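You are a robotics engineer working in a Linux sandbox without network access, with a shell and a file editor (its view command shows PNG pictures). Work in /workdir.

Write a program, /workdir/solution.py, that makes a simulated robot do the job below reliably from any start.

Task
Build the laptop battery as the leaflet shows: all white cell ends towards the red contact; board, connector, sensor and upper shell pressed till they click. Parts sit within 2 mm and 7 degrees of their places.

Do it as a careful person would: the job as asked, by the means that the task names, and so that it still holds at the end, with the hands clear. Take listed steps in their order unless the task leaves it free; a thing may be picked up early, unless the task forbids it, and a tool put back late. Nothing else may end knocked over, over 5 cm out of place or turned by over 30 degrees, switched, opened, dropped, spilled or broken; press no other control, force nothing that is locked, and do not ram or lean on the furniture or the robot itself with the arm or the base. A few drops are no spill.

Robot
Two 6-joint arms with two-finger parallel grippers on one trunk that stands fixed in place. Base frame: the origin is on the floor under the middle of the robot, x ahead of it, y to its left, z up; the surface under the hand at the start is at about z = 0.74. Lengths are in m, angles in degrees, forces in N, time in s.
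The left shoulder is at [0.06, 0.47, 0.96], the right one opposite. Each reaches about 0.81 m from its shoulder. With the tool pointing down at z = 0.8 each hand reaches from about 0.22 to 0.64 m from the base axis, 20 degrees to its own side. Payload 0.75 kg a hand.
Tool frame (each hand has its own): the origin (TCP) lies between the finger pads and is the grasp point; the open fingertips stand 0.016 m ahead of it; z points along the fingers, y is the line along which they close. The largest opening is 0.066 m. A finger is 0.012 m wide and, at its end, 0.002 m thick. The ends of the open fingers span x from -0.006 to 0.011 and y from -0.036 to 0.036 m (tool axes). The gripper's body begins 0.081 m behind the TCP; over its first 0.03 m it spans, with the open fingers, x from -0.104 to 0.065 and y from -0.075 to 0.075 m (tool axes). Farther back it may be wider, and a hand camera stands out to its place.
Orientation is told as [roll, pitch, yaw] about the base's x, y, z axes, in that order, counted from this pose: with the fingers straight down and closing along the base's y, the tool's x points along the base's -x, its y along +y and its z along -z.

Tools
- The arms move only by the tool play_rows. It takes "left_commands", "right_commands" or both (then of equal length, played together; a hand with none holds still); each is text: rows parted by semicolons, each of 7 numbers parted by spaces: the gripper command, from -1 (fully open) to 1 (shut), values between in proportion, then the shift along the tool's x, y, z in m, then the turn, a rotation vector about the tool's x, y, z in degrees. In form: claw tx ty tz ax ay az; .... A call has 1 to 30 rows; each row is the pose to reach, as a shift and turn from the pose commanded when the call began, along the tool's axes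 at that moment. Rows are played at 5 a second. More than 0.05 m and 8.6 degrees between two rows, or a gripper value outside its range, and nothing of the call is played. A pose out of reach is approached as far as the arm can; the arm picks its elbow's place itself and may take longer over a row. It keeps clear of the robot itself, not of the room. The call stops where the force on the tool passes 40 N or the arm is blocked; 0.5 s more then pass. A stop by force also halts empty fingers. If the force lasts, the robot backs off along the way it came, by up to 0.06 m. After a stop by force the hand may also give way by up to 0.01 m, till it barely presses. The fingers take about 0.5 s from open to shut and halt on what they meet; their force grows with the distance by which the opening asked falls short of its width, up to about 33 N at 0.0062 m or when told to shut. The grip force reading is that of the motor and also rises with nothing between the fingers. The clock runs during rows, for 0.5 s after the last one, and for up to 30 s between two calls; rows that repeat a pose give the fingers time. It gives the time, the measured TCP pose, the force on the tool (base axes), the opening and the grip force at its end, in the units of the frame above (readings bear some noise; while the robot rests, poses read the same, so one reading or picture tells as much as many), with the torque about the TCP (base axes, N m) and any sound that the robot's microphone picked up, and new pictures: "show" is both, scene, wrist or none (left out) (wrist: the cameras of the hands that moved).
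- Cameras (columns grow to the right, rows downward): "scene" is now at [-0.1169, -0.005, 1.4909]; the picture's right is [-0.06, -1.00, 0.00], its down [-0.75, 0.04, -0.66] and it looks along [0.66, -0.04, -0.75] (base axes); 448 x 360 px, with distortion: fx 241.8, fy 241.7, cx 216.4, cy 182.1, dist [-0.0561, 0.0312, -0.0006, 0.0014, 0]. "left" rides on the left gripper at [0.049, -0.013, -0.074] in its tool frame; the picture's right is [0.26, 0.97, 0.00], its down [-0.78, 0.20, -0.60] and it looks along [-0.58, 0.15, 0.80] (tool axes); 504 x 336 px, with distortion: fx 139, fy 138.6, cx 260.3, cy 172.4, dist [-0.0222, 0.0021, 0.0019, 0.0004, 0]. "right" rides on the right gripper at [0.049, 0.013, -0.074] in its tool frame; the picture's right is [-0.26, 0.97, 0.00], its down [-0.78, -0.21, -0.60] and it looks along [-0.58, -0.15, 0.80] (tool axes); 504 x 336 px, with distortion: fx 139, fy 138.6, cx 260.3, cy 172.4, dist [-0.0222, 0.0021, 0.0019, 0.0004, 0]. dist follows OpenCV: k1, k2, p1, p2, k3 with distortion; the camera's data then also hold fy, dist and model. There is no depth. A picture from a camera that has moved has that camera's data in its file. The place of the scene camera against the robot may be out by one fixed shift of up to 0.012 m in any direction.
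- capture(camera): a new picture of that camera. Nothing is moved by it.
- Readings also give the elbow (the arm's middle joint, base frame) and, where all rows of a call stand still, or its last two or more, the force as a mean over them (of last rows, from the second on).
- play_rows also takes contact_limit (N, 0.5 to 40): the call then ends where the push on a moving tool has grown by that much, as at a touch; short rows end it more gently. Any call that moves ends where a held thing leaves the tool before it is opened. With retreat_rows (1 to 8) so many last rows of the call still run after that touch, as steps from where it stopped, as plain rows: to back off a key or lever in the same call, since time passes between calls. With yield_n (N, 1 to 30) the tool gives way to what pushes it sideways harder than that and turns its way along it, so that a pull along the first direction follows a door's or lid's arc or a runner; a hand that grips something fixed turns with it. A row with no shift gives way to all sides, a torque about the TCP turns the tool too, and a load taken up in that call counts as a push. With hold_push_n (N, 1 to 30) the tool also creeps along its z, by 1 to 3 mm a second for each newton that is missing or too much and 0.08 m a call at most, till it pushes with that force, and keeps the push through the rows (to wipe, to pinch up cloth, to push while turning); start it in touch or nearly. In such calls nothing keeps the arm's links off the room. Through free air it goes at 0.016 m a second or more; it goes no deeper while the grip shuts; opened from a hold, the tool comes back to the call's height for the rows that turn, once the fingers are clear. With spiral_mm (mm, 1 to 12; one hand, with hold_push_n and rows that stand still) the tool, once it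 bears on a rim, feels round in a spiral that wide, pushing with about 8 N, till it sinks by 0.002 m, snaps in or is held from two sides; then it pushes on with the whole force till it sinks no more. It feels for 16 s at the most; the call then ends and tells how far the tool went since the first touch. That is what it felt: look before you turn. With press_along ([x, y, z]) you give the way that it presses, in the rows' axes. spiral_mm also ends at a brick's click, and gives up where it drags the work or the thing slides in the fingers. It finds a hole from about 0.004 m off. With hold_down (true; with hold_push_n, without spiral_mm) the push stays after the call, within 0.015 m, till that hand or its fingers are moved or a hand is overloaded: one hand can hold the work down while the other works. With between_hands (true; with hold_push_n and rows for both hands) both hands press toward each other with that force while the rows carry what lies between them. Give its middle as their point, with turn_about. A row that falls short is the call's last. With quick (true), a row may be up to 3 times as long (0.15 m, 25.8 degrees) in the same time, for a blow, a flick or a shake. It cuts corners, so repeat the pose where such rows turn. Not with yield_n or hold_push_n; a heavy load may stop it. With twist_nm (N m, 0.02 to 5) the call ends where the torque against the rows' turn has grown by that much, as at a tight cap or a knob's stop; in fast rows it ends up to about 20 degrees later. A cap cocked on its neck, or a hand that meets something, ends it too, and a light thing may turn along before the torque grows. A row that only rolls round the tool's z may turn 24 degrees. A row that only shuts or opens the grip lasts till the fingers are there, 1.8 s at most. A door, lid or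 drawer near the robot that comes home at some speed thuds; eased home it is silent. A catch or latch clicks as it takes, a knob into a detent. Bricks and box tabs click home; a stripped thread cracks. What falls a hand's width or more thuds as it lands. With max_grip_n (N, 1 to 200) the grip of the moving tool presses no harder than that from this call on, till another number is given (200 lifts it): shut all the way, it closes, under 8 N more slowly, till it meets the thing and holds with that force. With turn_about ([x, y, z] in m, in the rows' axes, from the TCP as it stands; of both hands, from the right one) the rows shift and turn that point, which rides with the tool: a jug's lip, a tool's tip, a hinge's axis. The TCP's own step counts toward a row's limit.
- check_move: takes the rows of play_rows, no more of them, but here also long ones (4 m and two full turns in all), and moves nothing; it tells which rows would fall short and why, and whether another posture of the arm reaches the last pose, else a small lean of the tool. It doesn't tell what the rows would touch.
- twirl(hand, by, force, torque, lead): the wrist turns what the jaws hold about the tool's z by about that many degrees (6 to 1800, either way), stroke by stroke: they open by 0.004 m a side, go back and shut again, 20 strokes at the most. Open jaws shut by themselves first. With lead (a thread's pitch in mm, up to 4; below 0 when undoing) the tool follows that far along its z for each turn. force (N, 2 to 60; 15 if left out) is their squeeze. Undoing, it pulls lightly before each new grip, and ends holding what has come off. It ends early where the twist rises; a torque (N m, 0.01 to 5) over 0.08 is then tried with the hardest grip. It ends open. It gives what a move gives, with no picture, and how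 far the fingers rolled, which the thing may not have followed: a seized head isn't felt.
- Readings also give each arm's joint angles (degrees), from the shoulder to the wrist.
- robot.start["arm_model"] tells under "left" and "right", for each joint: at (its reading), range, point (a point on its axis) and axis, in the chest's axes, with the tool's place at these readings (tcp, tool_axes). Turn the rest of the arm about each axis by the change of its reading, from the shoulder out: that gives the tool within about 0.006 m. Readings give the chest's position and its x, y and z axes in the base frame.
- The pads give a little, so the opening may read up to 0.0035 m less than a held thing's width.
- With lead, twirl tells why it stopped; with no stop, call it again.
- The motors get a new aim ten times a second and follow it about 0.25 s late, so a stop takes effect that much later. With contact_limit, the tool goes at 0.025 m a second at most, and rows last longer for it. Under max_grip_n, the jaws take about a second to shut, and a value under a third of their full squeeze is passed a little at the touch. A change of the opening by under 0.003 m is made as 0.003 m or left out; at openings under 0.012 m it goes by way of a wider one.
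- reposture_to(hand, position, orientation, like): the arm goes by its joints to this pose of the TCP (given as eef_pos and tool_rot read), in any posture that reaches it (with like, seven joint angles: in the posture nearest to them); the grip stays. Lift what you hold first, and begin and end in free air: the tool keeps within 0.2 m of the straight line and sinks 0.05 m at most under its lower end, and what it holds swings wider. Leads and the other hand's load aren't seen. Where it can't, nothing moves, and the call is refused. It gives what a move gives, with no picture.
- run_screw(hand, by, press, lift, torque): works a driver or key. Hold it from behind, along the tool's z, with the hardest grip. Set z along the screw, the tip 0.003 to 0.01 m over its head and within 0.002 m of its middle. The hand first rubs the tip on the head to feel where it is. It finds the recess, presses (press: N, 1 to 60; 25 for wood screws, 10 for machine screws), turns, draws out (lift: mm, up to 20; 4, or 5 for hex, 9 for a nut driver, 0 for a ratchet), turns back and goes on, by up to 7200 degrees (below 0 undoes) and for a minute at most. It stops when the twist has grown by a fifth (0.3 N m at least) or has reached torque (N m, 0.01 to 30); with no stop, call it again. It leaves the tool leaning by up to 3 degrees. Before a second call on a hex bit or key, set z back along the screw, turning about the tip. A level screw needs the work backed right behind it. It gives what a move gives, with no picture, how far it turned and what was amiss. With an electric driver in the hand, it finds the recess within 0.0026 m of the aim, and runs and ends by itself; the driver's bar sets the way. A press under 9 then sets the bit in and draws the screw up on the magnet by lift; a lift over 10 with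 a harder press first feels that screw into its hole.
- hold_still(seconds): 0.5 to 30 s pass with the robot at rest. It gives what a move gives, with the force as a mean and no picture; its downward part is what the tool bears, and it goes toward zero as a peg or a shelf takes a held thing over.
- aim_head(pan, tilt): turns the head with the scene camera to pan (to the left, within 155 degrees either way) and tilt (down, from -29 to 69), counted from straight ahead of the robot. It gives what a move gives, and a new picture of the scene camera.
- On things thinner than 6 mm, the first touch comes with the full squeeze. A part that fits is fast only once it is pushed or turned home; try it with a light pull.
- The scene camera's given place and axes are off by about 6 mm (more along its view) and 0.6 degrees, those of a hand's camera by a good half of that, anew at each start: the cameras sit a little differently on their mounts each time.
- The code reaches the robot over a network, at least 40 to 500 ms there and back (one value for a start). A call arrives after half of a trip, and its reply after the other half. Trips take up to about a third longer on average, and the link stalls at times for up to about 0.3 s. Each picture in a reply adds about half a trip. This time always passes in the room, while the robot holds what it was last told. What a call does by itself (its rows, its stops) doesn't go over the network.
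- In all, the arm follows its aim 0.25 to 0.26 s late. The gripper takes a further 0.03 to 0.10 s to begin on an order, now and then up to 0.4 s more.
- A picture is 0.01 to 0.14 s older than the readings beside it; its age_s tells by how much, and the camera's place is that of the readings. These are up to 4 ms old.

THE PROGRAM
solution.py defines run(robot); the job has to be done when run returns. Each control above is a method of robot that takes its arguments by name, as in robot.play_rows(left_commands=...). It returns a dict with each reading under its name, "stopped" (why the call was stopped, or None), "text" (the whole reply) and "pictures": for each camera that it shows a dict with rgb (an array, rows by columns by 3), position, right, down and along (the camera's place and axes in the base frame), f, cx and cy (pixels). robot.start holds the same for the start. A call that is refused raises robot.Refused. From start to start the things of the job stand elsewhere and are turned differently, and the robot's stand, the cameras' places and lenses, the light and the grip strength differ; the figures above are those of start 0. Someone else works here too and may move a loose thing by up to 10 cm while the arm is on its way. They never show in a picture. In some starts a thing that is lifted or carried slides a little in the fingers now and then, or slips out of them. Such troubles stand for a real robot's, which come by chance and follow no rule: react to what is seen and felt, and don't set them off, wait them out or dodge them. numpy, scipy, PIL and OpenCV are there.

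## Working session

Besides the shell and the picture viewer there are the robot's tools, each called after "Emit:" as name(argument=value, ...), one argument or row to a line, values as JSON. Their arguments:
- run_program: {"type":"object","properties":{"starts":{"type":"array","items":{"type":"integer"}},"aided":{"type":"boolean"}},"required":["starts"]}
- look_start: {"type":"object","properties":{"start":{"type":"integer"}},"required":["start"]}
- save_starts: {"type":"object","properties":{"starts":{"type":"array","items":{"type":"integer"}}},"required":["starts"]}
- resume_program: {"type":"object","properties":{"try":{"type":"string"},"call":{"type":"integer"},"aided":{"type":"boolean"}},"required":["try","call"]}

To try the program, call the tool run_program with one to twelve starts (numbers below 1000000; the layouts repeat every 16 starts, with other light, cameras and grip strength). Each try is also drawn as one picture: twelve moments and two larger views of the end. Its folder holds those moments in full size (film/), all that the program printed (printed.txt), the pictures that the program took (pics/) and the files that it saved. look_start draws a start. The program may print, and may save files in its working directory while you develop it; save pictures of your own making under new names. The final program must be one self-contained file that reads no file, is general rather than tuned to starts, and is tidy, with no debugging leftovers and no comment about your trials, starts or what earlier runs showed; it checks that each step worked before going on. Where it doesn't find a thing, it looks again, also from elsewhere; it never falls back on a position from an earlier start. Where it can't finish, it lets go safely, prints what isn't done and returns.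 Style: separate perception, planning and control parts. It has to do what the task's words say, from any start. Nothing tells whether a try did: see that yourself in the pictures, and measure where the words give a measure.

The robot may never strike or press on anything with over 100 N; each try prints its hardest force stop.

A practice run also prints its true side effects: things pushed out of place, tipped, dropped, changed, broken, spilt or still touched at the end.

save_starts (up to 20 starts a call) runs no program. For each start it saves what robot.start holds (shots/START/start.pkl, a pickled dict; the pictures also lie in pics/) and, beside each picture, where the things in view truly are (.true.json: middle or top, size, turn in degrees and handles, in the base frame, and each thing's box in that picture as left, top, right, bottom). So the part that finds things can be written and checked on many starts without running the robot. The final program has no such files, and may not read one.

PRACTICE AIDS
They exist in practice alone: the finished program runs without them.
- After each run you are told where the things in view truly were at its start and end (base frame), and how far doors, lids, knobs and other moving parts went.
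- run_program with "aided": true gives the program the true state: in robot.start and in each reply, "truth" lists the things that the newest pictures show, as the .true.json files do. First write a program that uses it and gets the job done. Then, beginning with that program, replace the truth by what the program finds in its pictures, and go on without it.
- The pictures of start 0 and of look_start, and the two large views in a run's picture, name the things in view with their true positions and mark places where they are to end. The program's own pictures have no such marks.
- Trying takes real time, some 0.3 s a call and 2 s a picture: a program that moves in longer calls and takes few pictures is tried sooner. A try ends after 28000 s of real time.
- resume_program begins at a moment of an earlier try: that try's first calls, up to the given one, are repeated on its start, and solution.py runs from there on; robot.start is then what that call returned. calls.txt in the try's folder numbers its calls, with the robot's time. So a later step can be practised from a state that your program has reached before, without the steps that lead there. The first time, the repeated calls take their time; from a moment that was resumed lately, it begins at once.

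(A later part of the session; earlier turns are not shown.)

```bash
cd /workdir && cat src/i_fit.py src/g_arm.py
```

```text
# ======================================================================================
# Control: putting parts into the lower shell
# ======================================================================================

class Fitter(Handler):
    """The joints are too soft and sticky to hit a slot exactly. So one corner of a part goes in
    first, with room to spare, and is then pushed against the slot's end, which guides the rest."""

    SPARE = 2.5
    AIMS = (0, 0), (0, 1), (0.6, 0), (-0.6, 1.5), (0, 3), (1.2, 1), (-1.2, 1), (0, -1), (0.6, 2.5), (-0.6, 0)

    def check(self, part, view, carried=False):
        """See how the hand stands to the shell, and the part to the hand."""
        self.bench.register(view)
        self.watch(part, view, self.SLIPPED * (1 if carried else part.kind.plain))

    def snapped(self, part):
        return part.kind.catch > 0 and self.rig.ear.clicked

    def put_in(self, part, place):
        kind = part.kind
        self.rig.make_way(part.holder)
        _, spin, entry = self.planner.entry(part, place)
        part.reframe(spin)
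        try:
            if not (self.fold_on if kind is LID else self.lead_in)(part, entry):
                return
        except Trouble:
            if not self.snapped(part):
                raise
        view = self.let_go(part)
        if kind is not LID:
            part.lying = self.bench.seat(place) @ shift(0, 0, 1 + kind.catch / 2)
        if kind is CONNECTOR and not self.snapped(part):
            part.doubt()
        self.review(part, place, view)

    def carry(self, part, tool, slip):
        """Bring a part over the shell, and tell whether it is still held as it was."""
        planned = part.in_hand
        self.check(part, self.rig.travel(part.holder, tool, show=True), True)
        return np.less(distance(planned, part.in_hand), (slip, 8)).all()

    def lead_in(self, part, entry):
        """Bring a part into its slot and press it home; False if that has to be planned anew."""
        arm, kind = part.holder, part.kind

        def tool(*where, **how):
            return entry.pose(*where, **how) @ inv(part.in_hand)

        if not self.carry(part, tool(kind.mouth + 20, 1, self.SPARE), 3):
            return False
        part.twins, part.evidence = part.twins[:1], part.evidence[:1]
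        if kind in (CONNECTOR, SENSOR):
            self.feel_height(part, entry, tool)
        for across, back in self.AIMS:
            if self.lead_toe(part, entry, tool, across, self.SPARE + back) and self.lower_heel(part, entry, tool):
                arm.bear(entry.last @ inv(part.in_hand), 0.4 * entry.ahead, 3)
                note("level", entry.state(part.pose))  #dev
                if kind is CELL or self.work_down(part, entry, tool):
                    break
            if self.snapped(part):
                break
            arm.relax()
        else:
            self.planner.tried.append(arm.tool)
            raise Trouble("the %s does not find its slot" % kind.name)
        if kind.catch and not self.snapped(part):
            self.press(part, arm, -self.bench.shell[:3, 0])
        return True

    def feel_height(self, part, entry, tool):
        """Stand a part on the wall beside its slot, which tells how far out the hand's height is."""
        arm, wall = part.holder, RIM - FLOOR
        self.check(part, arm.move(tool(wall + 6, across=-2.2), 4, show=True))
        arm.settle(tool(wall + 3.5, across=-2.2), 0.9)
        arm.move(tool(wall - 5.5, across=-2.2), 2.5, free=False)
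        error = np.mean(entry.state(part.pose)[:2]) - wall
        note("felt", entry.state(part.pose), "error %.1f" % error)  #dev
        if abs(error) < 3.5:
            entry.seat = shift(error * Z) @ entry.seat

    def lead_toe(self, part, entry, tool, across, back):
        """Dip the toe, and tell whether it has gone into the slot."""
        arm, top = part.holder, max(part.kind.mouth, RIM - FLOOR)
        self.check(part, arm.move(tool(top + 5, 1, back, across), 4, show=True))
        tolerance = 1.2 - 0.6 * np.abs(entry.aside)
        arm.settle(tool(top + 3, 1, back, across), tolerance, part.in_hand @ entry.toe)
        note("hover", entry.state(part.pose))  #dev
        arm.move(tool(entry.deep - 0.4, 1, back, across), 2.5, free=False)
        note("dip", entry.state(part.pose), "wanted %.1f" % entry.deep)  #dev
        return entry.state(part.pose).toe < (entry.deep + top) / 2

    def lower_heel(self, part, entry, tool):
        """Push the toe against the slot's end and let the heel down, if need be swinging it from side to side;
        tell whether it may have gone in. A tall part is pushed less, or it would turn in the fingers."""
        arm, kind = part.holder, part.kind
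        ease = min(1, 9 / kind.half[2])
        for force, swings in (0.8, [0]), (1.6, [0, 1, -1]), (2.6, [0, 2, -2]):
            arm.bear(tool(entry.deep - 0.4, 1), ease * force * (entry.ahead - 0.7 * Z), 3)
            state = entry.state(part.pose)
            note("slide", state)  #dev
            if state.back < -4:
                return False
            for swing in swings if state.back < 1.2 or force > 2.5 else ():
                yaw = entry.end * np.degrees(swing / 2 / kind.half[1])
                arm.bear(tool(entry.low, entry.slant, 0, swing / 2, yaw),
                         ease * force * (entry.ahead - Z) + 0.3 * swing * entry.aside)
                note("heel", entry.state(part.pose))  #dev
                if entry.state(part.pose).heel < kind.mouth - 1.2:
                    return True
        return kind.catch > 0

    def work_down(self, part, entry, tool):
        """Rock a part under a light push till it is down, and tell whether it is."""
        arm, kind, height = part.holder, part.kind, np.inf
        enough = (kind.catch + kind.mouth) / 2 if kind.catch else 3.2
        for amount in 0, 1, 1.8, 2.5:
            for along, across in ((1, 1), (-1, -1), (1, -1), (-1, 1)) if amount else ():
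                push = amount * (0.5 * along * entry.ahead + 0.3 * across * entry.aside)
                arm.bear(tool(0, yaw=along * across * amount * 15 / kind.half[1]), push - 2.5 * Z, rest=0)
            self.check(part, arm.bear(tool(0), -2.5 * Z, show=True))
            note("down", entry.state(part.pose))  #dev
            before, height = height, max(entry.state(part.pose)[:2])
            if height < kind.catch + 1.2 or before - 0.4 < height < enough or self.snapped(part):
                break
        return height < enough

    def press(self, part, arm, inward):
        """Press down harder and harder till a part clicks. A slight slant keeps the shell from tipping."""
        start = arm.tool
        for force in range(6, 27 if part.kind.catch else 9, 2):
            arm.bear(start, force * (0.08 * inward - Z), 1)
            note("press", force, "reads %.0f" % arm.force, -arm.miss(start))  #dev
            if self.snapped(part) or arm.force > 33 or np.linalg.norm(arm.miss(start)) > 7:
                break

    def review(self, part, place, view):
        """See whether a part that has been let go sits in its place. A click is proof of that."""
        bench, spread = self.bench, part.kind.plain * np.array([1, 1, 3, 3, 3, 1.5])
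        bench.register(view)
        if self.snapped(part):
            return bench.seat_part(part, place)
        seen = bench.locate(part, [view], spread)
        for goal in () if seen else self.planner.closer_sights(view.arm, part.lying[:3, 3]):
            view = self.rig.travel(view.arm, goal, show=True)
            bench.register(view)
            seen = seen or bench.locate(part, [view], 2 * spread)
        offset = bench.offset(part, place)
        note("review", part.kind.name, offset.ravel(), seen)  #dev
        if not seen:
            bench.lose(part)
            raise Trouble("the %s is not in its place" % part.kind.name)
        if not part.kind.catch and max(np.abs(offset[:, :2]).max(), offset[:, 2].max()) < 3:
            bench.seat_part(part, place)

    def is_started(self, part, place):
        """Whether a loose part is in its slot, but not home, and pressing on it may help."""
        offset = self.bench.offset(part, place)
        return part.presses < 3 and np.abs(offset[:, :2]).max() < 2.5 and offset[:, 2].max() < part.kind.mouth - 1.0

    def press_home(self, part, place):
        """Press on the higher half of a part that is in its slot."""
        bench, heights = self.bench, self.bench.offset(part, place)[:, 2]
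        part.presses += 1
        view = self.press_on(part, 0.5 * min(part.kind.half[1], 50) * np.clip(heights[1] - heights[0], -1, 1))
        part.lying = shift((bench.seat(place)[2, 3] - part.lying[2, 3]) / 2 * Z) @ part.lying
        self.review(part, place, view)

    def press_on(self, part, along):
        """Press with the fingertips on top of a part, that far from its middle, and give a picture of it."""
        bench, across = self.bench, heading(part.lying[:3, 1]) - 90

        def point():
            return apply(part.lying, along * Y) + part.kind.half[2] * Z

        cost, arm, tool = self.planner.touch(part, [point() + 3 * Z], (across, across + 180))
        if np.isinf(cost):
            raise Trouble("the %s cannot be pressed" % part.kind.name)
        self.rig.make_way(arm)
        tool, arm.opening = shift(-point() - 3 * Z) @ tool, 36
        view = self.rig.travel(arm, drawn_back(shift(point()) @ tool, 25), show=True)
        bench.register(view)
        bench.locate(part, [view], self.NEAR / 2)
        arm.opening = 0
        self.touch(arm, shift(point()) @ tool)
        self.press(part, arm, -bench.shell[:3, 0])
        return self.lift_off(arm)

    def fold_on(self, lid, entry):
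        """Hook a front corner of the upper shell over the lip, draw it up to the lip, and fold it down.
        It is pressed at once only if it is held near its middle. False if that has to be planned anew."""
        arm, seat, grip = lid.holder, entry.seat, (inv(lid.in_hand) @ TIP)[1, 3]
        end, central = 1 if grip > 0 else -1, abs(grip) < 62
        corners = LID.half * [(-1, end, -1), (-1, -end, -1), (1, end, -1), (1, -end, -1)]
        inward = seat[:3, 0] - end * seat[:3, 1]

        def tool(height, out=(0, 0), tilt=0.0, roll=0.0):
            tipped = about(shift(corners[0]), [0, 0, 0, -end * tilt, -roll, 0])
            return seat @ shift(-out[0], end * out[1], height) @ tipped @ inv(lid.in_hand)

        def state():
            return apply(inv(seat) @ lid.pose, corners) - corners

        if not self.carry(lid, tool(26, (65, 0)), 5):
            return False
        arm.move(tool(22), 15)
        arm.settle(tool(20, (0, 0), 0.7, 4), 1.0)
        arm.move(tool(6, (0.5, 0.5), 0.7, 4), 4)
        for count, out in enumerate([(1, 1), (1, 1), (2, 2), (0.3, 2), (2, 0.3)]):
            if count:
                arm.relax()
            arm.move(tool(4.5, out, 0.7, 4), 3, free=False)
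            arm.settle(tool(4, out, 0.7, 4), 0.8)
            note("lid hover", state().ravel())  #dev
            arm.bear(tool(-1, out, 0.7, 4), -1.0 * Z, 3)
            note("lid corner", state().ravel())  #dev
            arm.bear(tool(0, (0, 0), 0.7, 4), 1.5 * inward - 1.5 * Z, 3)
            note("lid drawn", state().ravel())  #dev
            arm.bear(tool(0, (0, 0), 0, 4), 1.5 * inward - 2 * Z, 2)
            note("lid edge", state().ravel())  #dev
            arm.bear(tool(0), 1.0 * inward - 3 * Z, 4)
            note("lid folded", state().ravel())  #dev
            self.check(lid, arm.bear(tool(0), -4 * Z, show=True))
            note("lid seen", state().ravel())  #dev
            level = state()[:, 2].max() < 5.5
            if central:
                self.press(lid, arm, 0 * X)
            note("lid pressed", state().ravel())  #dev
            if self.snapped(lid) or level and (count > 1 or not central):
                break
        return True
# ======================================================================================
# Control of one arm
# ======================================================================================

class Trouble(Exception):
    """A step did not go as planned."""


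class Ear:
    """A catch snaps as it takes and pops as it lets go. Counts those that hold."""

    def __init__(self):
        self.caught, self.clicked, self.popped_at = 0, False, np.zeros(3)

    def hear(self, text, spot):
        for sound in re.findall("snap|click|pop", " ".join(re.findall("heard.*", text))):
            self.clicked = sound != "pop"
            self.caught += 1 if self.clicked else -1
            self.popped_at = self.popped_at if self.clicked else spot


class Arm:
    """Moves one arm so that its tool truly gets where it is wanted, and takes its pictures."""

    def __init__(self, robot, side, ear):
        self.robot, self.ear, self.side, self.sign = robot, ear, side, 1 if side == "left" else -1
        shoulder = np.add(robot.start["chest position"], robot.start["arm_model"][side]["point"][1])
        self.chain = Chain(1000 * shoulder)
        self.calibration, self.lag = Calibration(self.chain), Lag()
        self.way, self.opening, self.command = np.zeros(6), OPEN, None
        self.gain, self.mishaps = 1.0, []
        self.read(robot.start)
        self.mount = inv(self.told) @ View(robot.start["pictures"][side]).told

    def read(self, reply):
        turned = Rotation.from_euler("xyz", reply[self.side + "_tool_rot"], degrees=True).as_matrix()
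        self.told = pose(turned, 1000 * np.array(reply[self.side + "_eef_pos"])) @ DOWN
        self.q = self.chain.inverse(self.told)
        self.gap = 1000 * reply[self.side + "_finger_gap"]
        self.force = np.linalg.norm(reply[self.side + "_wrist_force"])
        self.calibration.move_to(self.q)
        self.ear.hear(reply["text"], self.told[:3, 3])
        self.reply = reply

    @property
    def tool(self):
        return self.calibration.tool(self.q)

    def solids(self):
        return fingers(self.tool, self.gap) + [(BODY, self.tool)]

    def anchor(self):
        """Rows count from the commanded pose, which is known only after a move to a given pose."""
        for _ in range(4):
            command = self.chain.forward(self.chain.limited(self.q + self.lag.expected(self.q, np.zeros(6))))
            angles = Rotation.from_matrix((command @ DOWN)[:3, :3]).as_euler("xyz", degrees=True)
            try:
                self.read(self.robot.reposture_to(hand=self.side, position=command[:3, 3] / 1000, orientation=angles,
                                                  like=self.reply[self.side + "_joint angles"]))
                self.command, self.way = command, np.zeros(6)
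                return
            except self.robot.Refused:
                note("ANCHOR REFUSED")  #dev
                self.play([shift((10, 0, 12) @ self.told[:3, :3])])
        raise Trouble("the %s arm cannot get free" % self.side)

    def play(self, steps, **extra):
        rows = ";".join("%.4f %.6f %.6f %.6f %.4f %.4f %.4f" % (1 - 2 * self.opening / OPEN, *v[:3] / 1000, *v[3:])
                        for v in map(to_vector, steps))
        try:
            self.read(self.robot.play_rows(**{self.side + "_commands": rows}, **extra))
        except self.robot.Refused as refusal:
            raise Trouble("a move of the %s arm was refused: %s" % (self.side, refusal))

    def commands(self, postures):
        """Commanded poses, near enough to each other, that make up for sag and friction."""
        poses, last = [self.command], self.q
        for q in postures:
            self.way = np.where(abs(q - last) > 0.04, np.sign(q - last), self.way)
            goal = self.chain.limited(q + self.lag.expected(q, self.way))
            poses += between(poses[-1], self.chain.forward(goal), 48, 8.4)
            last = q
        return poses[1:]

    def run(self, postures, rest=1, free=True, show=False):
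        """Pass through joint postures. In free air, the rest of the lag is learnt."""
        if self.command is None:
            self.anchor()
        start, poses = self.q, self.commands(postures)
        poses += [poses[-1] if poses else self.command] * (rest + show)
        while poses:
            now, poses = poses[:20], poses[20:]
            self.play(inv(self.command) @ now, **{"show": "wrist"} if show and not poses else {})
            self.command = now[-1]
            trace_call(self, free)  #dev
            if self.reply["stopped"] or "out of reach" in self.reply["text"]:
                self.command, free = None, False
                if self.reply["stopped"] or poses or distance(self.told, now[-1])[0] > 25:
                    self.mishaps.append(self.tool)
                    raise Trouble("the %s arm was stopped" % self.side)
        if free and len(postures):
            self.lag.learn(self.q, self.way, self.chain.inverse(self.command) - self.q, abs(self.q - start).max())
        return self.view() if show else None

    def view(self):
        picture = self.reply["pictures"].get(self.side) or self.robot.capture(camera=self.side)["pictures"][self.side]
        view = View(picture, self.gain)
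        view.arm, view.q, view.gap = self, self.q, self.gap
        trace_view(view)  #dev
        return self.place(view)

    def place(self, view):
        """Give one of this arm's pictures its pose, by what is now known of the arm."""
        self.calibration.move_to(view.q)
        view.tool = self.calibration.tool(view.q)
        view.pose = view.tool @ self.mount
        return view

    def move(self, goal, step=30.0, **how):
        return self.run(self.calibration.posture(np.array(between(self.tool, goal, step))), **how)

    def bear(self, goal, force, rows=2, **how):
        """Aim for a pose and, as far as something is in the way, push on it with a force."""
        q = self.calibration.posture(goal)
        start = self.q if self.command is None else self.chain.inverse(self.command) - self.lag.expected(self.q, self.way)
        end = q + self.chain.give(q, force)
        return self.run(start + np.linspace(0, 1, rows + 1)[1:, None] * (end - start), free=False, **how)

    def relax(self):
        """Stay in place and push on nothing."""
        self.way = np.zeros(6)
        self.run([self.q], free=False)

    def miss(self, goal, point=TIP):
        """From where a point of the tool is to where it would be at the goal."""
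        return (goal @ point)[:3, 3] - (self.tool @ point)[:3, 3]

    def settle(self, goal, tolerance=0.8, point=TIP, tries=4, free=True):
        """The joints stick and slip, so a pose is approached again until it is met."""
        for _ in range(tries):
            if np.linalg.norm(self.miss(goal, point) / tolerance) < 1:
                return
            self.move(goal, free=free)

    def grip(self, opening, rest=3, show=False):
        self.opening = opening
        return self.run([], rest, show=show)
```

```bash
cd /workdir && cat src/f_plan.py
```

```text
# ======================================================================================
# Planning: grasps, room for the hand, and ways through the air
# ======================================================================================

FINGER_POINTS = np.array([(x, y, z) for z in (16, 13, 10, 6, 1, -6, -16, -32, -55)
                          for x in np.linspace(max(-2.1 - 0.37 * (16 - z), -25.6), 7.8 + 0.22 * (16 - z), 3)
                          for y in (0.1 + 0.102 * (16 - z), 1.5 + 0.44 * (16 - max(z, -38)))])
BODY = Shape().box((-104, 68), (-75, 75), (-125, -79), BLACK).box((-45, 45), (-45, 45), (-240, -111), BLACK)
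BODY_CORNERS = np.array([(x, y, -79) for x in np.linspace(-104, 68, 8) for y in np.linspace(-75, 75, 7)]
                        + [(x, y, -125) for x in (-104, -18, 68) for y in (-75, 0, 75)]
                        + [(x, y, z) for x in (-45, 45) for y in (-45, 45) for z in (-170, -240)])
BODY_POINTS = np.array([*itertools.product((-34, -3, 28), np.linspace(-76, 76, 7), [-77]),
                        *itertools.product((-34, 28), (-76, -38, 38, 76), [-108]),
                        *itertools.product((42, 64), (-25, 0, 25), [-66]), (64, -25, -92), (64, 25, -92),
                        *itertools.product((-62, -85), (-24, 0, 24), [-82]),
                        *itertools.product([-118], (-24, 0, 24), (-98, -135)),
                        *itertools.product((-42, 42), (-42, 0, 42), (-170, -240))])


def finger_cloud(openings):
    """The points of both fingers, for each opening."""
    one = FINGER_POINTS + np.multiply.outer(np.asarray(openings, float) / 2, Y)[..., None, :]
    return np.concatenate([one, one * [1, -1, 1]], -2)


def hand_cloud(opening):
    return np.r_[finger_cloud(opening), BODY_POINTS]


def clearance(points, solids):
    """The least distance of each set of points from (shape, pose) solids, up to 30 mm."""
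    flat = points.reshape(-1, 3)
    least = np.full(len(flat), 30.0)
    for shape, T in solids:
        corners = apply(T, np.concatenate(shape.corners))
        near = np.flatnonzero(flat[:, 2] < corners[:, 2].max() + 30)
        near = near[((flat[near] > corners.min(0) - 30) & (flat[near] < corners.max(0) + 30)).all(1)]
        if len(near):
            least[near] = np.minimum(least[near], shape.clearance(apply(inv(T), flat[near])))
    return least.reshape(points.shape[:-1]).min(-1)


def pointing(tip, yaw=0.0, lean=0.0, towards=0.0):
    """The tool pose with the fingertips at a place, pointing down and, by lean, towards a heading."""
    return shift(tip) @ turn(Z, towards) @ turn(Y, -lean) @ turn(Z, yaw - towards) @ DOWN @ inv(TIP)


def drawn_back(tool, way):
    return tool @ shift(0, 0, -way)


def spread_for(width):
    """The opening with which fingers come to a part of that width."""
    return np.minimum(np.where(width < 10, width + 12, width + 9.5), OPEN)


def loosened(kind, width):
    """The opening with which fingers leave a part."""
    return np.minimum(width + (4 if kind is CELL else 9), OPEN)


def hands_apart(tool, width, tools, widths):
    """How much room a hand leaves each of some others on one part, while either is open."""
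    room = np.full(len(tools), np.inf)
    for opening, openings in (width, spread_for(widths)), (spread_for(width), widths):
        theirs, mine = inv(tool) @ tools, inv(tools) @ tool
        bodies = np.minimum(BODY.clearance(apply(theirs, BODY_CORNERS)), BODY.clearance(apply(mine, BODY_CORNERS)))
        room = np.minimum(room, bodies.min(1) / 3 - 3)
        for points, gap in ((apply(theirs, finger_cloud(openings)), opening),
                            (apply(mine, finger_cloud(opening)), openings[:, None])):
            room = np.minimum(room, BODY.clearance(points).min(1) - 6)
            points[..., 1] = np.abs(points[..., 1]) - gap / 2
            room = np.minimum(room, FINGERS[1].clearance(points).min(1))
    return room


class Grasp(collections.namedtuple("Grasp", "arm tool width in_air", defaults=[False])):
    """An arm's hold on a part: the tool's pose in the part's frame, the width in the fingers,
    and whether the part is taken from the other hand or from the table."""


class Grasps:
    """All ways to hold a kind of part, with a cost for being off the middle or aslant."""

    def __init__(self, kind):
        half, found = kind.half, []
        for close, entry, side in itertools.product(range(3), range(3), (-1, 1)):
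            if close == entry or half[close] > 29 or (kind in (CELL, LID) and (close, entry, side) != (0, 2, 1)):
                continue
            along = 3 - close - entry
            last = half[along] - 5
            offsets = np.linspace(-last, last, 2 * int(last / 12) + 3)
            if kind is BOARD and close == 0:
                offsets = CHIPS if entry == 2 else ()
            across, normal = np.eye(3)[close], side * np.eye(3)[entry]
            for lean, offset, flip in itertools.product(range(-40, 41, 10), offsets, (-1, 1)):
                corner = 5 * abs(np.sin(np.radians(lean)))
                depth = min({CELL: 12.0, LID: 9.0}.get(kind, 7.0), 2 * half[entry] - corner)
                ahead = apply(turn(across, lean), -normal)
                tip = normal * (half[entry] - depth) + offset * np.eye(3)[along]
                axes = np.c_[np.cross(flip * across, ahead), flip * across, ahead]
                cost = (lean / (35 if half[entry] > 4 else 25)) ** 2 + 2 * (offset / (half[along] + 15)) ** 2
                found.append((pose(axes, tip) @ inv(TIP), 2 * half[close], cost))
        self.tools, self.widths, self.costs = map(np.array, zip(*found))
        self.spun = kind.alike[:, None] @ self.tools
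        self.sides = kind.alike if kind is CELL else [UPRIGHT, FACE_UP, FACE_DOWN, *(turn(X, a) for a in (90, 180, 270))]

    def side_for(self, tool):
        """How a part comes to lie when it is set down by a hand that holds it so."""
        return min(self.sides, key=lambda side: (side @ tool)[2, 2])

    def passing(self, tool, width):
        """For each grasp: the cost of taking the part over with it from a hand that holds it so,
        and the tool pose for that."""
        spun = self.spun[::1 + len(self.spun) // 20]
        apart = np.degrees(np.arccos((spun[..., :3, 2] @ tool[:3, 2]).clip(-1, 1)))
        able = (apart > 65) & (apart < 135) & (np.linalg.norm((spun @ TIP - tool @ TIP)[..., :3, 3], axis=-1) > 5)
        room = np.zeros(able.shape)
        room[able] = hands_apart(tool, width, spun[able], np.broadcast_to(self.widths, able.shape)[able])
        room /= np.where(np.abs(spun[..., :3, 1] @ tool[:3, 1]) > 0.8, 4, 1)
        cost = np.where(room > 1, 2 / room.clip(1, 6) + ((apart - 95) / 50) ** 2, np.inf)
        return cost.min(0), spun[cost.argmin(0), np.arange(len(self.tools))]

    def cost_like(self, tool):
        return self.costs[np.linalg.norm((self.spun - tool)[..., :3, :] / (1, 1, 1, 30), axis=(2, 3)).min(0).argmin()]

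    @functools.lru_cache(maxsize=None)
    def passing_from(self, index):
        return self.passing(self.tools[index], self.widths[index])


GRASPS = {kind: Grasps(kind) for kind in KINDS}


class Entry:
    """The way of a part into its seat with one end, the toe, ahead of the other, the heel.
    deep: how high the toe is as it slides. low, slant: its height and the share of the tilt as the heel goes in.
    Neither may bring the part to bear on its catch. last: where it is let go; a cell's fingers must stay
    above the parts beside it."""

    State = collections.namedtuple("State", "toe heel back across")

    def __init__(self, kind, seat, end):
        self.kind, self.seat, self.end = kind, seat, end
        self.toe, self.heel = (shift(0, side * kind.half[1], -kind.half[2]) for side in (end, -end))
        self.ahead, self.aside = end * seat[:3, 1], seat[:3, 0]
        rise = 2 * kind.half[1] * np.sin(np.radians(kind.tilt))
        self.deep = max(kind.mouth - rise, kind.catch - 0.3 * rise)
        self.slant = min(0.6, (kind.mouth - kind.catch - 2.4) / (0.7 * rise))
        self.low = max(self.deep - 1, kind.catch - 0.3 * self.slant * rise - 0.5)
        self.last = self.pose(11.5, across=-1) if kind is CELL else seat

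    def pose(self, height, tilt=0.0, back=0.0, across=0.0, yaw=0.0):
        """The part with its toe that far over, behind and beside its place, and a share of the tilt."""
        tilted = about(self.toe, [0, 0, 0, -self.end * tilt * self.kind.tilt, 0, 0])
        return self.seat @ shift(across, -self.end * back, height) @ tilted @ turn(Z, yaw)

    def state(self, T):
        toe, heel = ((inv(self.seat @ point) @ T @ point)[:3, 3] for point in (self.toe, self.heel))
        return self.State(toe[2], heel[2], -self.end * toe[1], toe[0])


class Planner:
    """Plans within what the bench knows."""

    REGRASP, FEW = 2.0, 14

    def __init__(self, bench, arms):
        self.bench, self.arms, self.tried = bench, arms, []

    def other(self, arm):
        return self.arms[1] if arm is self.arms[0] else self.arms[0]

    @staticmethod
    def closeness(tools, poses, way):
        """For a stack of tool poses: from 0 for each that is far from some poses to 1 for each that is the same."""
        return sum(np.exp(-np.linalg.norm((tools - T)[..., :3, :] / (0.6, 0.6, 0.6, way), axis=(-2, -1))) for T in poses)

    def stand_cost(self, arm, tools, openings, but=None, spare=1.0):
        """What it costs to have the tool at a stack of poses; infinite where it cannot be.
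        Plans for later keep something to spare, so that a closer look does not upset them."""
        cost, able = np.full(tools.shape[:-2], np.inf), tools[..., 2, 2] < -0.6 - 0.06 * spare
        margin = np.zeros(able.shape)
        margin[able] = np.minimum(arm.calibration.margin(tools[able]),
                                  arm.calibration.margin(drawn_back(tools[able], 35)) + 1)
        able &= margin > 2.5 * spare
        if able.any():
            solids, chosen = self.bench.solids(but), tools[able]
            tips, body = apply(chosen, finger_cloud(np.broadcast_to(openings, able.shape)[able])), apply(chosen, BODY_POINTS)
            beside = clearance(tips, solids)
            over = np.minimum(clearance(body, solids), body[..., 2].min(1) - TABLE_Z)
            cramped = self.bench.clutter.cost(tips, body) if self.bench.clutter else 0
            cost[able] = np.where((tips[..., 2].min(1) > TABLE_Z - 5 + 2 * spare) & (beside > spare - 0.8) & (over > 6 * spare),
                                  2 / (1 + beside.clip(0)) ** 2 + 8 / over.clip(3) + 4 / margin[able].clip(2)
                                  + 3 * (1 + chosen[:, 2, 2]) + cramped + 10 * self.closeness(chosen, arm.mishaps, 60),
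                                  np.inf)
        return cost

    def pick_costs(self, arm, part, but=None):
        """For each symmetry and grasp. A grasp like one that has been tried in vain costs more, and
        so does one with a finger higher than the other: a cell would roll out under it."""
        grasps = GRASPS[part.kind]
        tools = part.lying @ grasps.spun
        return (self.stand_cost(arm, tools, spread_for(grasps.widths), but or part) + grasps.costs
                + 2 * self.closeness(tools, self.tried, 20) + 50 * np.abs(tools[..., 2, 1]) ** 3)

    def place_costs(self, arm, part, place, tools, widths, spare=1.0):
        """For each end that may lead, each symmetry and each of the tool poses."""
        kind, costs = part.kind, []
        tools = np.where((widths < 2 * kind.half[0] + 1)[:, None, None], kind.alike[:, None] @ tools, np.eye(4))
        entries = [Entry(kind, self.bench.seat(place), end) for end in (1, -1)]
        openings = loosened(kind, widths) + 4 * spare * (kind is CELL)
        home = self.stand_cost(arm, entries[0].last @ tools, openings, part, spare)
        for entry in entries:
            costs.append(np.full(home.shape, np.inf))
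            able = np.isfinite(home)
            leading = entry.pose(entry.deep, 1, 1.5) @ tools[able]
            costs[-1][able] = 0.6 * home[able] + 3 * self.closeness(leading, self.tried, 20) + 0.4 * self.stand_cost(
                arm, leading, np.broadcast_to(widths, able.shape)[able], part, spare)
        return np.array(costs)

    def entry(self, part, place):
        """The cost, the symmetry and the way for putting a part in as it is held; or None."""
        costs = self.place_costs(part.holder, part, place, inv(part.in_hand)[None], np.array([part.width]), 0.0)[..., 0]
        end, spin = np.unravel_index(costs.argmin(), costs.shape)
        if np.isfinite(costs.min()):
            return costs.min(), inv(part.kind.alike[spin]), Entry(part.kind, self.bench.seat(place), (1, -1)[end])

    def holds(self, part, place):
        """The least cost of bringing a part to its place, and the series of grasps for that: it may change
        hands twice, of which the first time by way of the table. If it is held, that grasp is the first."""
        grasps, plans, starts = GRASPS[part.kind], [(np.inf, None)], []
        ends = {arm: self.place_costs(arm, part, place, grasps.tools, grasps.widths).min((0, 1)) + 2 * grasps.costs
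                for arm in self.arms}
        if part.holder:
            held, direct = Grasp(part.holder, inv(part.in_hand), part.width), self.entry(part, place)
            starts.append((0.0, held, UPRIGHT, lambda: grasps.passing(held.tool, held.width)))
            plans += [(direct[0] + 2 * grasps.cost_like(held.tool), [held])] if direct else []
        for arm in () if part.holder else self.arms:
            costs = self.pick_costs(arm, part)
            spins, costs = part.kind.alike[costs.argmin(0)], costs.min(0)
            for k in {*self.cheapest(costs), *self.cheapest(costs + ends[arm])[:1]}:
                grasp = Grasp(arm, spins[k] @ grasps.tools[k], grasps.widths[k])
                starts.append((costs[k], grasp, spins[k], functools.partial(grasps.passing_from, k)))
                plans.append((costs[k] + ends[arm][k], [grasp]))
        best, fee = min(plans, key=lambda plan: plan[0]), self.REGRASP + 0.5 * part.regrasps
        starts.sort(key=lambda start: start[0])
        for cost, *start in starts:
            best = self.by_hand_over(part, ends, best, fee, cost + fee + 5 * (part.kind is LID), *start)
        for cost, grasp, *_ in starts[:4]:
            best = self.by_stopover(part, ends, best, fee, cost + fee + grasps.cost_like(grasp.tool), grasp)
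        return best

    def by_hand_over(self, part, ends, best, fee, start, grasp, spin, passing):
        """The best plan so far, or a better one in which the other hand takes over from that grasp."""
        grasps, giver, taker = GRASPS[part.kind], grasp.arm, self.other(grasp.arm)
        if start + min(ends[taker].min(), fee + ends[giver].min()) >= best[0]:
            return best
        onward, tools = passing()
        options = [(start + (onward + ends[taker])[k], k, None) for k in self.cheapest(onward + ends[taker])[:3]]
        for last in self.cheapest(ends[giver]) if part.kind not in (CELL, LID) else ():
            rest = start + fee + ends[giver][last]
            if rest < best[0]:
                via = onward + grasps.costs + grasps.passing_from(last)[0]
                options += [(rest + via[k], k, last) for k in self.cheapest(via)[:2]]
        for cost, k, last in sorted(options, key=lambda option: option[0]):
            series = [grasp, Grasp(taker, spin @ tools[k], grasps.widths[k], True)]
            series += [] if last is None else [Grasp(giver, spin @ grasps.tools[last], grasps.widths[last], True)]
            if cost < best[0] and all(self.meeting(*pair) is not None for pair in zip(series, series[1:])):
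                return cost, series
        return best

    def by_stopover(self, part, ends, best, fee, start, grasp):
        """The best plan so far, or a better one in which the part is set down from that grasp."""
        grasps, options = GRASPS[part.kind], []
        above = np.where((part.kind is CELL) | ((grasps.side_for(grasp.tool) @ grasps.tools)[:, 2, 2] < -0.7), 0, np.inf)
        for arm in self.arms:
            options += [(ends[arm][k], [Grasp(arm, grasps.tools[k], grasps.widths[k])])
                        for k in self.cheapest(ends[arm] + above)[:2]]
            for last in self.cheapest(np.where(above, ends[arm], np.inf))[:4] if start + fee + 1 < best[0] else ():
                via = fee + ends[arm][last] + grasps.costs + grasps.passing_from(last)[0] + above
                options += [(via[k], [Grasp(self.other(arm), grasps.tools[k], grasps.widths[k]),
                                      Grasp(arm, grasps.tools[last], grasps.widths[last], True)])
                            for k in self.cheapest(via)[:1]]
        for cost, series in sorted(options, key=lambda option: option[0]):
            if start + cost + 1 < best[0] and (len(series) == 1 or self.meeting(*series) is not None):
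                cost += start + self.stopover(part, grasp, series[0])[0]
                best = min(best, (cost, [grasp, *series]), key=lambda plan: plan[0])
        return best

    def cheapest(self, costs):
        order = np.argsort(costs)[:self.FEW]
        return order[np.isfinite(costs[order])].tolist()

    def trial_poses(self):
        chance, poses = np.random.default_rng(0), np.tile(np.eye(4), (20000, 1, 1))
        poses[:, :3, :3] = Rotation.random(len(poses), chance).as_matrix()
        poses[:, :3, 3] = chance.uniform((330, -50, 830), (420, 50, 980), (len(poses), 3))
        return poses

    def meeting(self, giving, taking):
        """A pose in the air for a part, at which both hands can hold it; or None."""
        poses = self.trial_poses
        for grasp in giving, taking:
            ahead = poses[:, :3, :3] @ grasp.tool[:3, 2]
            poses = poses[(ahead[:, 2] < -0.2) & (ahead[:, 1] * grasp.arm.sign < -0.3)]
        cost = 0.008 * poses[:, 2, 3]
        for grasp in giving, taking:
            tools, calibration = poses @ grasp.tool, grasp.arm.calibration
            margin = np.minimum(calibration.margin(tools), calibration.margin(drawn_back(tools, 60)))
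            body = apply(tools, BODY_CORNERS[[0, 6, 49, 55, 56, 58, 62, 64]]).min(1)
            able = (margin > 6) & (body[:, 2] > TABLE_Z + 50) & (body[:, 0] > 180)
            cost += np.where(able, 10 / margin.clip(1) + (1 + tools[:, 2, 2]) ** 2 + np.abs(tools[:, 0, 2] - 0.2), np.inf)
        return poses[cost.argmin()] if np.isfinite(cost).any() else None

    def room_for(self, part, poses):
        """How much bare table there is round a part at each of some poses."""
        points = apply(poses, part.kind.cloud)
        return np.minimum(self.bench.clutter.at(self.bench.clutter.room, points).min(1),
                          clearance(points, self.bench.solids(part)))

    def stopover(self, part, giving, taking=None):
        """The cost and the pose of a place on the table where a hand can set a part down, and
        where it can be taken again with a given grasp."""
        kind, chance, side = part.kind, np.random.default_rng(0), GRASPS[part.kind].side_for(giving.tool)
        poses = np.tile(np.eye(4), (8000, 1, 1))
        poses[:, :3, :3] = Chain.spin(2, chance.uniform(-180, 180, len(poses)))
        poses[:, :2, 3] = chance.uniform((270, -300), (640, 300), (len(poses), 2))
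        poses[:, 2, 3] = TABLE_Z + (kind.half[2] if kind is CELL else np.abs(side[2, :3]) @ kind.half)
        holds = [giving._replace(tool=side @ giving.tool)]
        holds += [taking if kind is CELL else taking._replace(tool=side @ taking.tool)] if taking else []
        for arm, tool, *_ in holds:
            poses = poses[arm.calibration.margin(poses @ tool) > 4]
        room = self.room_for(part, poses @ side) if len(poses) else np.zeros(0)
        poses, room = poses[room > 8][:300], room[room > 8][:300]
        cost = 12 / room + sum(self.stand_cost(arm, poses @ tool, spread_for(width), part) for arm, tool, width, _ in holds)
        return (cost.min(), poses[cost.argmin()] @ side) if np.isfinite(cost).any() else (np.inf, None)

    def touch(self, part, points, yaws=range(0, 360, 30)):
        """The cost, the arm and the tool pose for bringing shut fingers to the first of some points on a part,
        and on to the others."""
        tools = np.array([pointing(points[0], yaw, lean, towards) for yaw in yaws
                          for lean, towards in [(0, 0), *itertools.product(range(8, 49, 8), range(-90, 91, 15))]])
        costs = np.array([np.mean([self.stand_cost(arm, shift(point - points[0]) @ tools, 0.0, part, 0.5)
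                                   for point in points], 0) for arm in self.arms])
        arm, k = np.unravel_index(costs.argmin(), costs.shape)
        return costs.min(), self.arms[arm], tools[k]

    def pull(self, part):
        """A way to shift a part with the fingertips to where it is easier to grip, or at least nearer: the arm,
        the tool pose behind the part, the shift and where the part will then lie; or None."""
        def remoteness(T):
            return min(np.linalg.norm(T[:3, 3] - arm.chain.shoulder) for arm in self.arms)

        T, best = part.lying, (np.inf, None)
        for side in (shift(T[:3, 3]) @ turn(Z, heading(T[:3, 1]) + 90 * quarter) for quarter in range(4)):
            half = np.abs(apply(inv(side) @ T, np.concatenate(part.kind.shape.corners))).max(0)
            spread, options = 0.64 * (half[0] ** 2 + half[1] ** 2), []
            for lever, length in itertools.product(np.linspace(8 - half[1], half[1] - 8, 5) if half[1] > 40 else [0.0],
                                                   (18, 32, 55, 80)):
                share = length / (lever ** 2 + spread)
                moved = Part(part.kind, about(side, [-share * spread, 0, 0, 0, 0, np.degrees(share * lever)]) @ T)
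                pick = min(self.pick_costs(arm, moved, part).min() for arm in self.arms)
                cost = (min(pick, 15 + (remoteness(moved.lying) - remoteness(T)) / 20) + length / 60 + 2 * (half[0] > 2 * half[1])
                        + 0.3 * max(10 - self.room_for(part, moved.lying[None])[0], 0))
                options += [(cost, lever, length, moved.lying, gap) for gap in (16, 12, 8)]
            for cost, lever, length, lying, gap in sorted(options, key=lambda option: option[0]):
                if cost - gap / 4 + 0.5 < best[0]:
                    tip = apply(side, (half[0] + gap - 7 * (part.kind is CELL), lever, max(half[2] - 2, 3 - half[2])))
                    touch, arm, tool = self.touch(part, [tip, tip - (length + gap / 2) * side[:3, 0]])
                    if cost + touch - gap / 4 < best[0]:
                        best = cost + touch - gap / 4, (arm, tool, -(length + gap / 2) * side[:3, 0], lying)
        return best[1]

    def sights(self, arm, seed):
        """Five poses from which a hand sees much of the lower shell, in postures as unlike as may be."""
        chance, shell = np.random.default_rng(seed), self.bench.shell
        tools = np.array([pointing(shell[:3, 3] + (x, arm.sign * y, z), *angles) for x, y, z, *angles in
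                          chance.uniform((-90, 0, 55, -180, 0, -180), (30, 170, 90, 180, 30, 180), (2000, 6))])
        tools = tools[np.isfinite(self.stand_cost(arm, tools, OPEN))]
        seen = apply(inv(tools) @ shell, [(x, y, 10) for x in (-25, 25) for y in np.linspace(-110, 110, 12)])
        seen = ((abs(seen[..., 0] - 57) < 53) & (abs(seen[..., 1]) < 130)).sum(1)
        tools = tools[seen >= np.percentile(seen, 70)]
        q = arm.calibration.posture(tools) * [2, 2, 1, 2, 2, 0.6]
        chosen = [abs(q[:, 3:] - [0, 140, 0]).sum(1).argmin()]
        for _ in range(4):
            chosen.append(np.linalg.norm(q[:, None] - q[chosen], axis=2).min(1).argmax())
        return tools[sorted(chosen, key=lambda k: q[k, 5])]

    def best_sights(self, arm, tools, costs, apart):
        """Up to three of some poses for looking from, well apart from each other."""
        costs = (costs + self.stand_cost(arm, tools, OPEN) + self.bench.clutter.depth(apply(tools, hand_cloud(OPEN)))
                 + abs(arm.calibration.posture(tools)[:, 5]) / 90)
        chosen = []
        while len(chosen) < 3 and costs.min() < 9:
            chosen.append(tools[costs.argmin()])
            costs[np.linalg.norm(tools[:, :2, 3] - chosen[-1][:2, 3], axis=1) < apart] = np.inf
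        return chosen

    def tools_round(self, spot, low, high, lean, count):
        """Poses by chance, with the fingertips in a box round a spot on the table."""
        chance = np.random.default_rng(len(self.bench.decoys))
        offsets, angles = chance.uniform(low, high, (count, 3)), chance.uniform((-180, 0, -180), (180, lean, 180), (count, 3))
        return np.array([pointing(np.r_[spot[:2], TABLE_Z] + offset, *angle) for offset, angle in zip(offsets, angles)])

    def closer_sights(self, arm, spot):
        """Low poses from which a hand sees the table round a spot."""
        tools = self.tools_round(spot, (-110, -110, 70), (70, 110, 120), 30, 1000)
        aim = apply(inv(tools), [np.r_[spot[:2], TABLE_Z]])[:, 0]
        return self.best_sights(arm, tools, np.hypot(aim[:, 0] - 55, aim[:, 1]) / 20, 70)

    def side_sights(self, arm, part):
        """Poses from which a hand sees one of a part's long edges squarely and at full length."""
        T, half = part.lying, part.kind.half
        tools, worth = self.tools_round(T[:3, 3], (-80, -80, 15), (80, 80, 60), 45, 6000), []
        for side in 1, -1:
            ends = apply(inv(tools) @ T, half * [(0, -1, side), (0, 1, side)])
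            rays, seen = ends - arm.mount[:3, 3], apply(inv(arm.mount), ends)
            pixels = seen[..., :2] / seen[..., 2:].clip(1)
            free = np.isinf(cast(fingers(UPRIGHT, OPEN), arm.mount[:3, 3], rays.reshape(-1, 3))[0]).reshape(-1, 2)
            facing = -side * (rays.mean(1) * (T[:3, 2] @ tools[:, :3, :3])).sum(1) / np.linalg.norm(rays.mean(1), axis=1)
            shown = (facing > 0.5) & (free & (np.abs(pixels) < (1.5, 1.05)).all(-1)).all(1)
            worth.append(shown * facing * np.linalg.norm(pixels[:, 0] - pixels[:, 1], axis=1))
        worth = np.max(worth, 0) * (clearance(apply(tools, hand_cloud(OPEN)), self.bench.solids()) > 10)
        return self.best_sights(arm, tools, 1 / (worth + 1e-6), 30)

    def route(self, arm, goal):
        """Joint postures from where the arm is to a pose, on the lowest way that clears everything."""
        ends = arm.q, arm.calibration.posture(goal)
        held = [part for part in self.bench.parts if part.holder is arm]
        cloud = np.concatenate([hand_cloud(arm.opening)] + [apply(part.in_hand, part.kind.cloud) for part in held])
        other, best = self.other(arm), None
        for height in (0, 70, 110, 160, 220) if self.bench.clutter else (100,):
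            vias = [ends[0], *(self.raised(arm, q, height) for q in ends), ends[1]]
            path = np.concatenate([self.joint_steps(arm, a, b) for a, b in zip(vias, vias[1:]) if a is not b])
            if not self.bench.clutter:
                return path
            points = apply(arm.calibration.tool(np.r_[[ends[0]], path]), cloud)
            solid = np.minimum(clearance(points, self.bench.solids() + other.solids()), points[..., 2].min(1) - TABLE_Z)
            way, lack = [np.linalg.norm(points[:, 0] - points[k, 0], axis=1) for k in (0, -1)], 0
            for weight, room in (3, solid), (1, 30 - self.bench.clutter.depth(points - 20 * Z)):
                wanted = np.minimum(room[0] + 0.2 * way[0], room[-1] + 0.2 * way[1]).clip(max=31) - 3
                lack += weight * (wanted - room).clip(0).max()
            if lack <= 0:
                return path
            if best is None or lack < best[0] - 1:
                best = lack, path
        return best[1]

    @staticmethod
    def raised(arm, q, height):
        """The posture with the fingertips at least that high over the table."""
        tool = arm.calibration.tool(q)
        lift = TABLE_Z + height - (tool @ TIP)[2, 3]
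        if lift <= 0:
            return q
        inward = unit((arm.chain.shoulder - tool[:3, 3]) * (1, 1, 0))
        tools = np.array([shift(lift * Z + way * inward) @ tool for way in range(0, 100, 5)])
        return arm.calibration.posture(tools[arm.calibration.margin(tools).clip(max=4).argmax()]).clip(Chain.LOW, Chain.HIGH)

    @staticmethod
    def joint_steps(arm, a, b):
        sweep = arm.chain.forward(a + np.linspace(0, 1, 13)[:, None] * (b - a))
        length, angle = np.sum([distance(A, B) for A, B in zip(sweep, sweep[1:])], 0)
        count = int(max(length / 36, angle / 7.5)) + 1
        return a + np.linspace(0, 1, count + 1)[1:, None] * (b - a)
```

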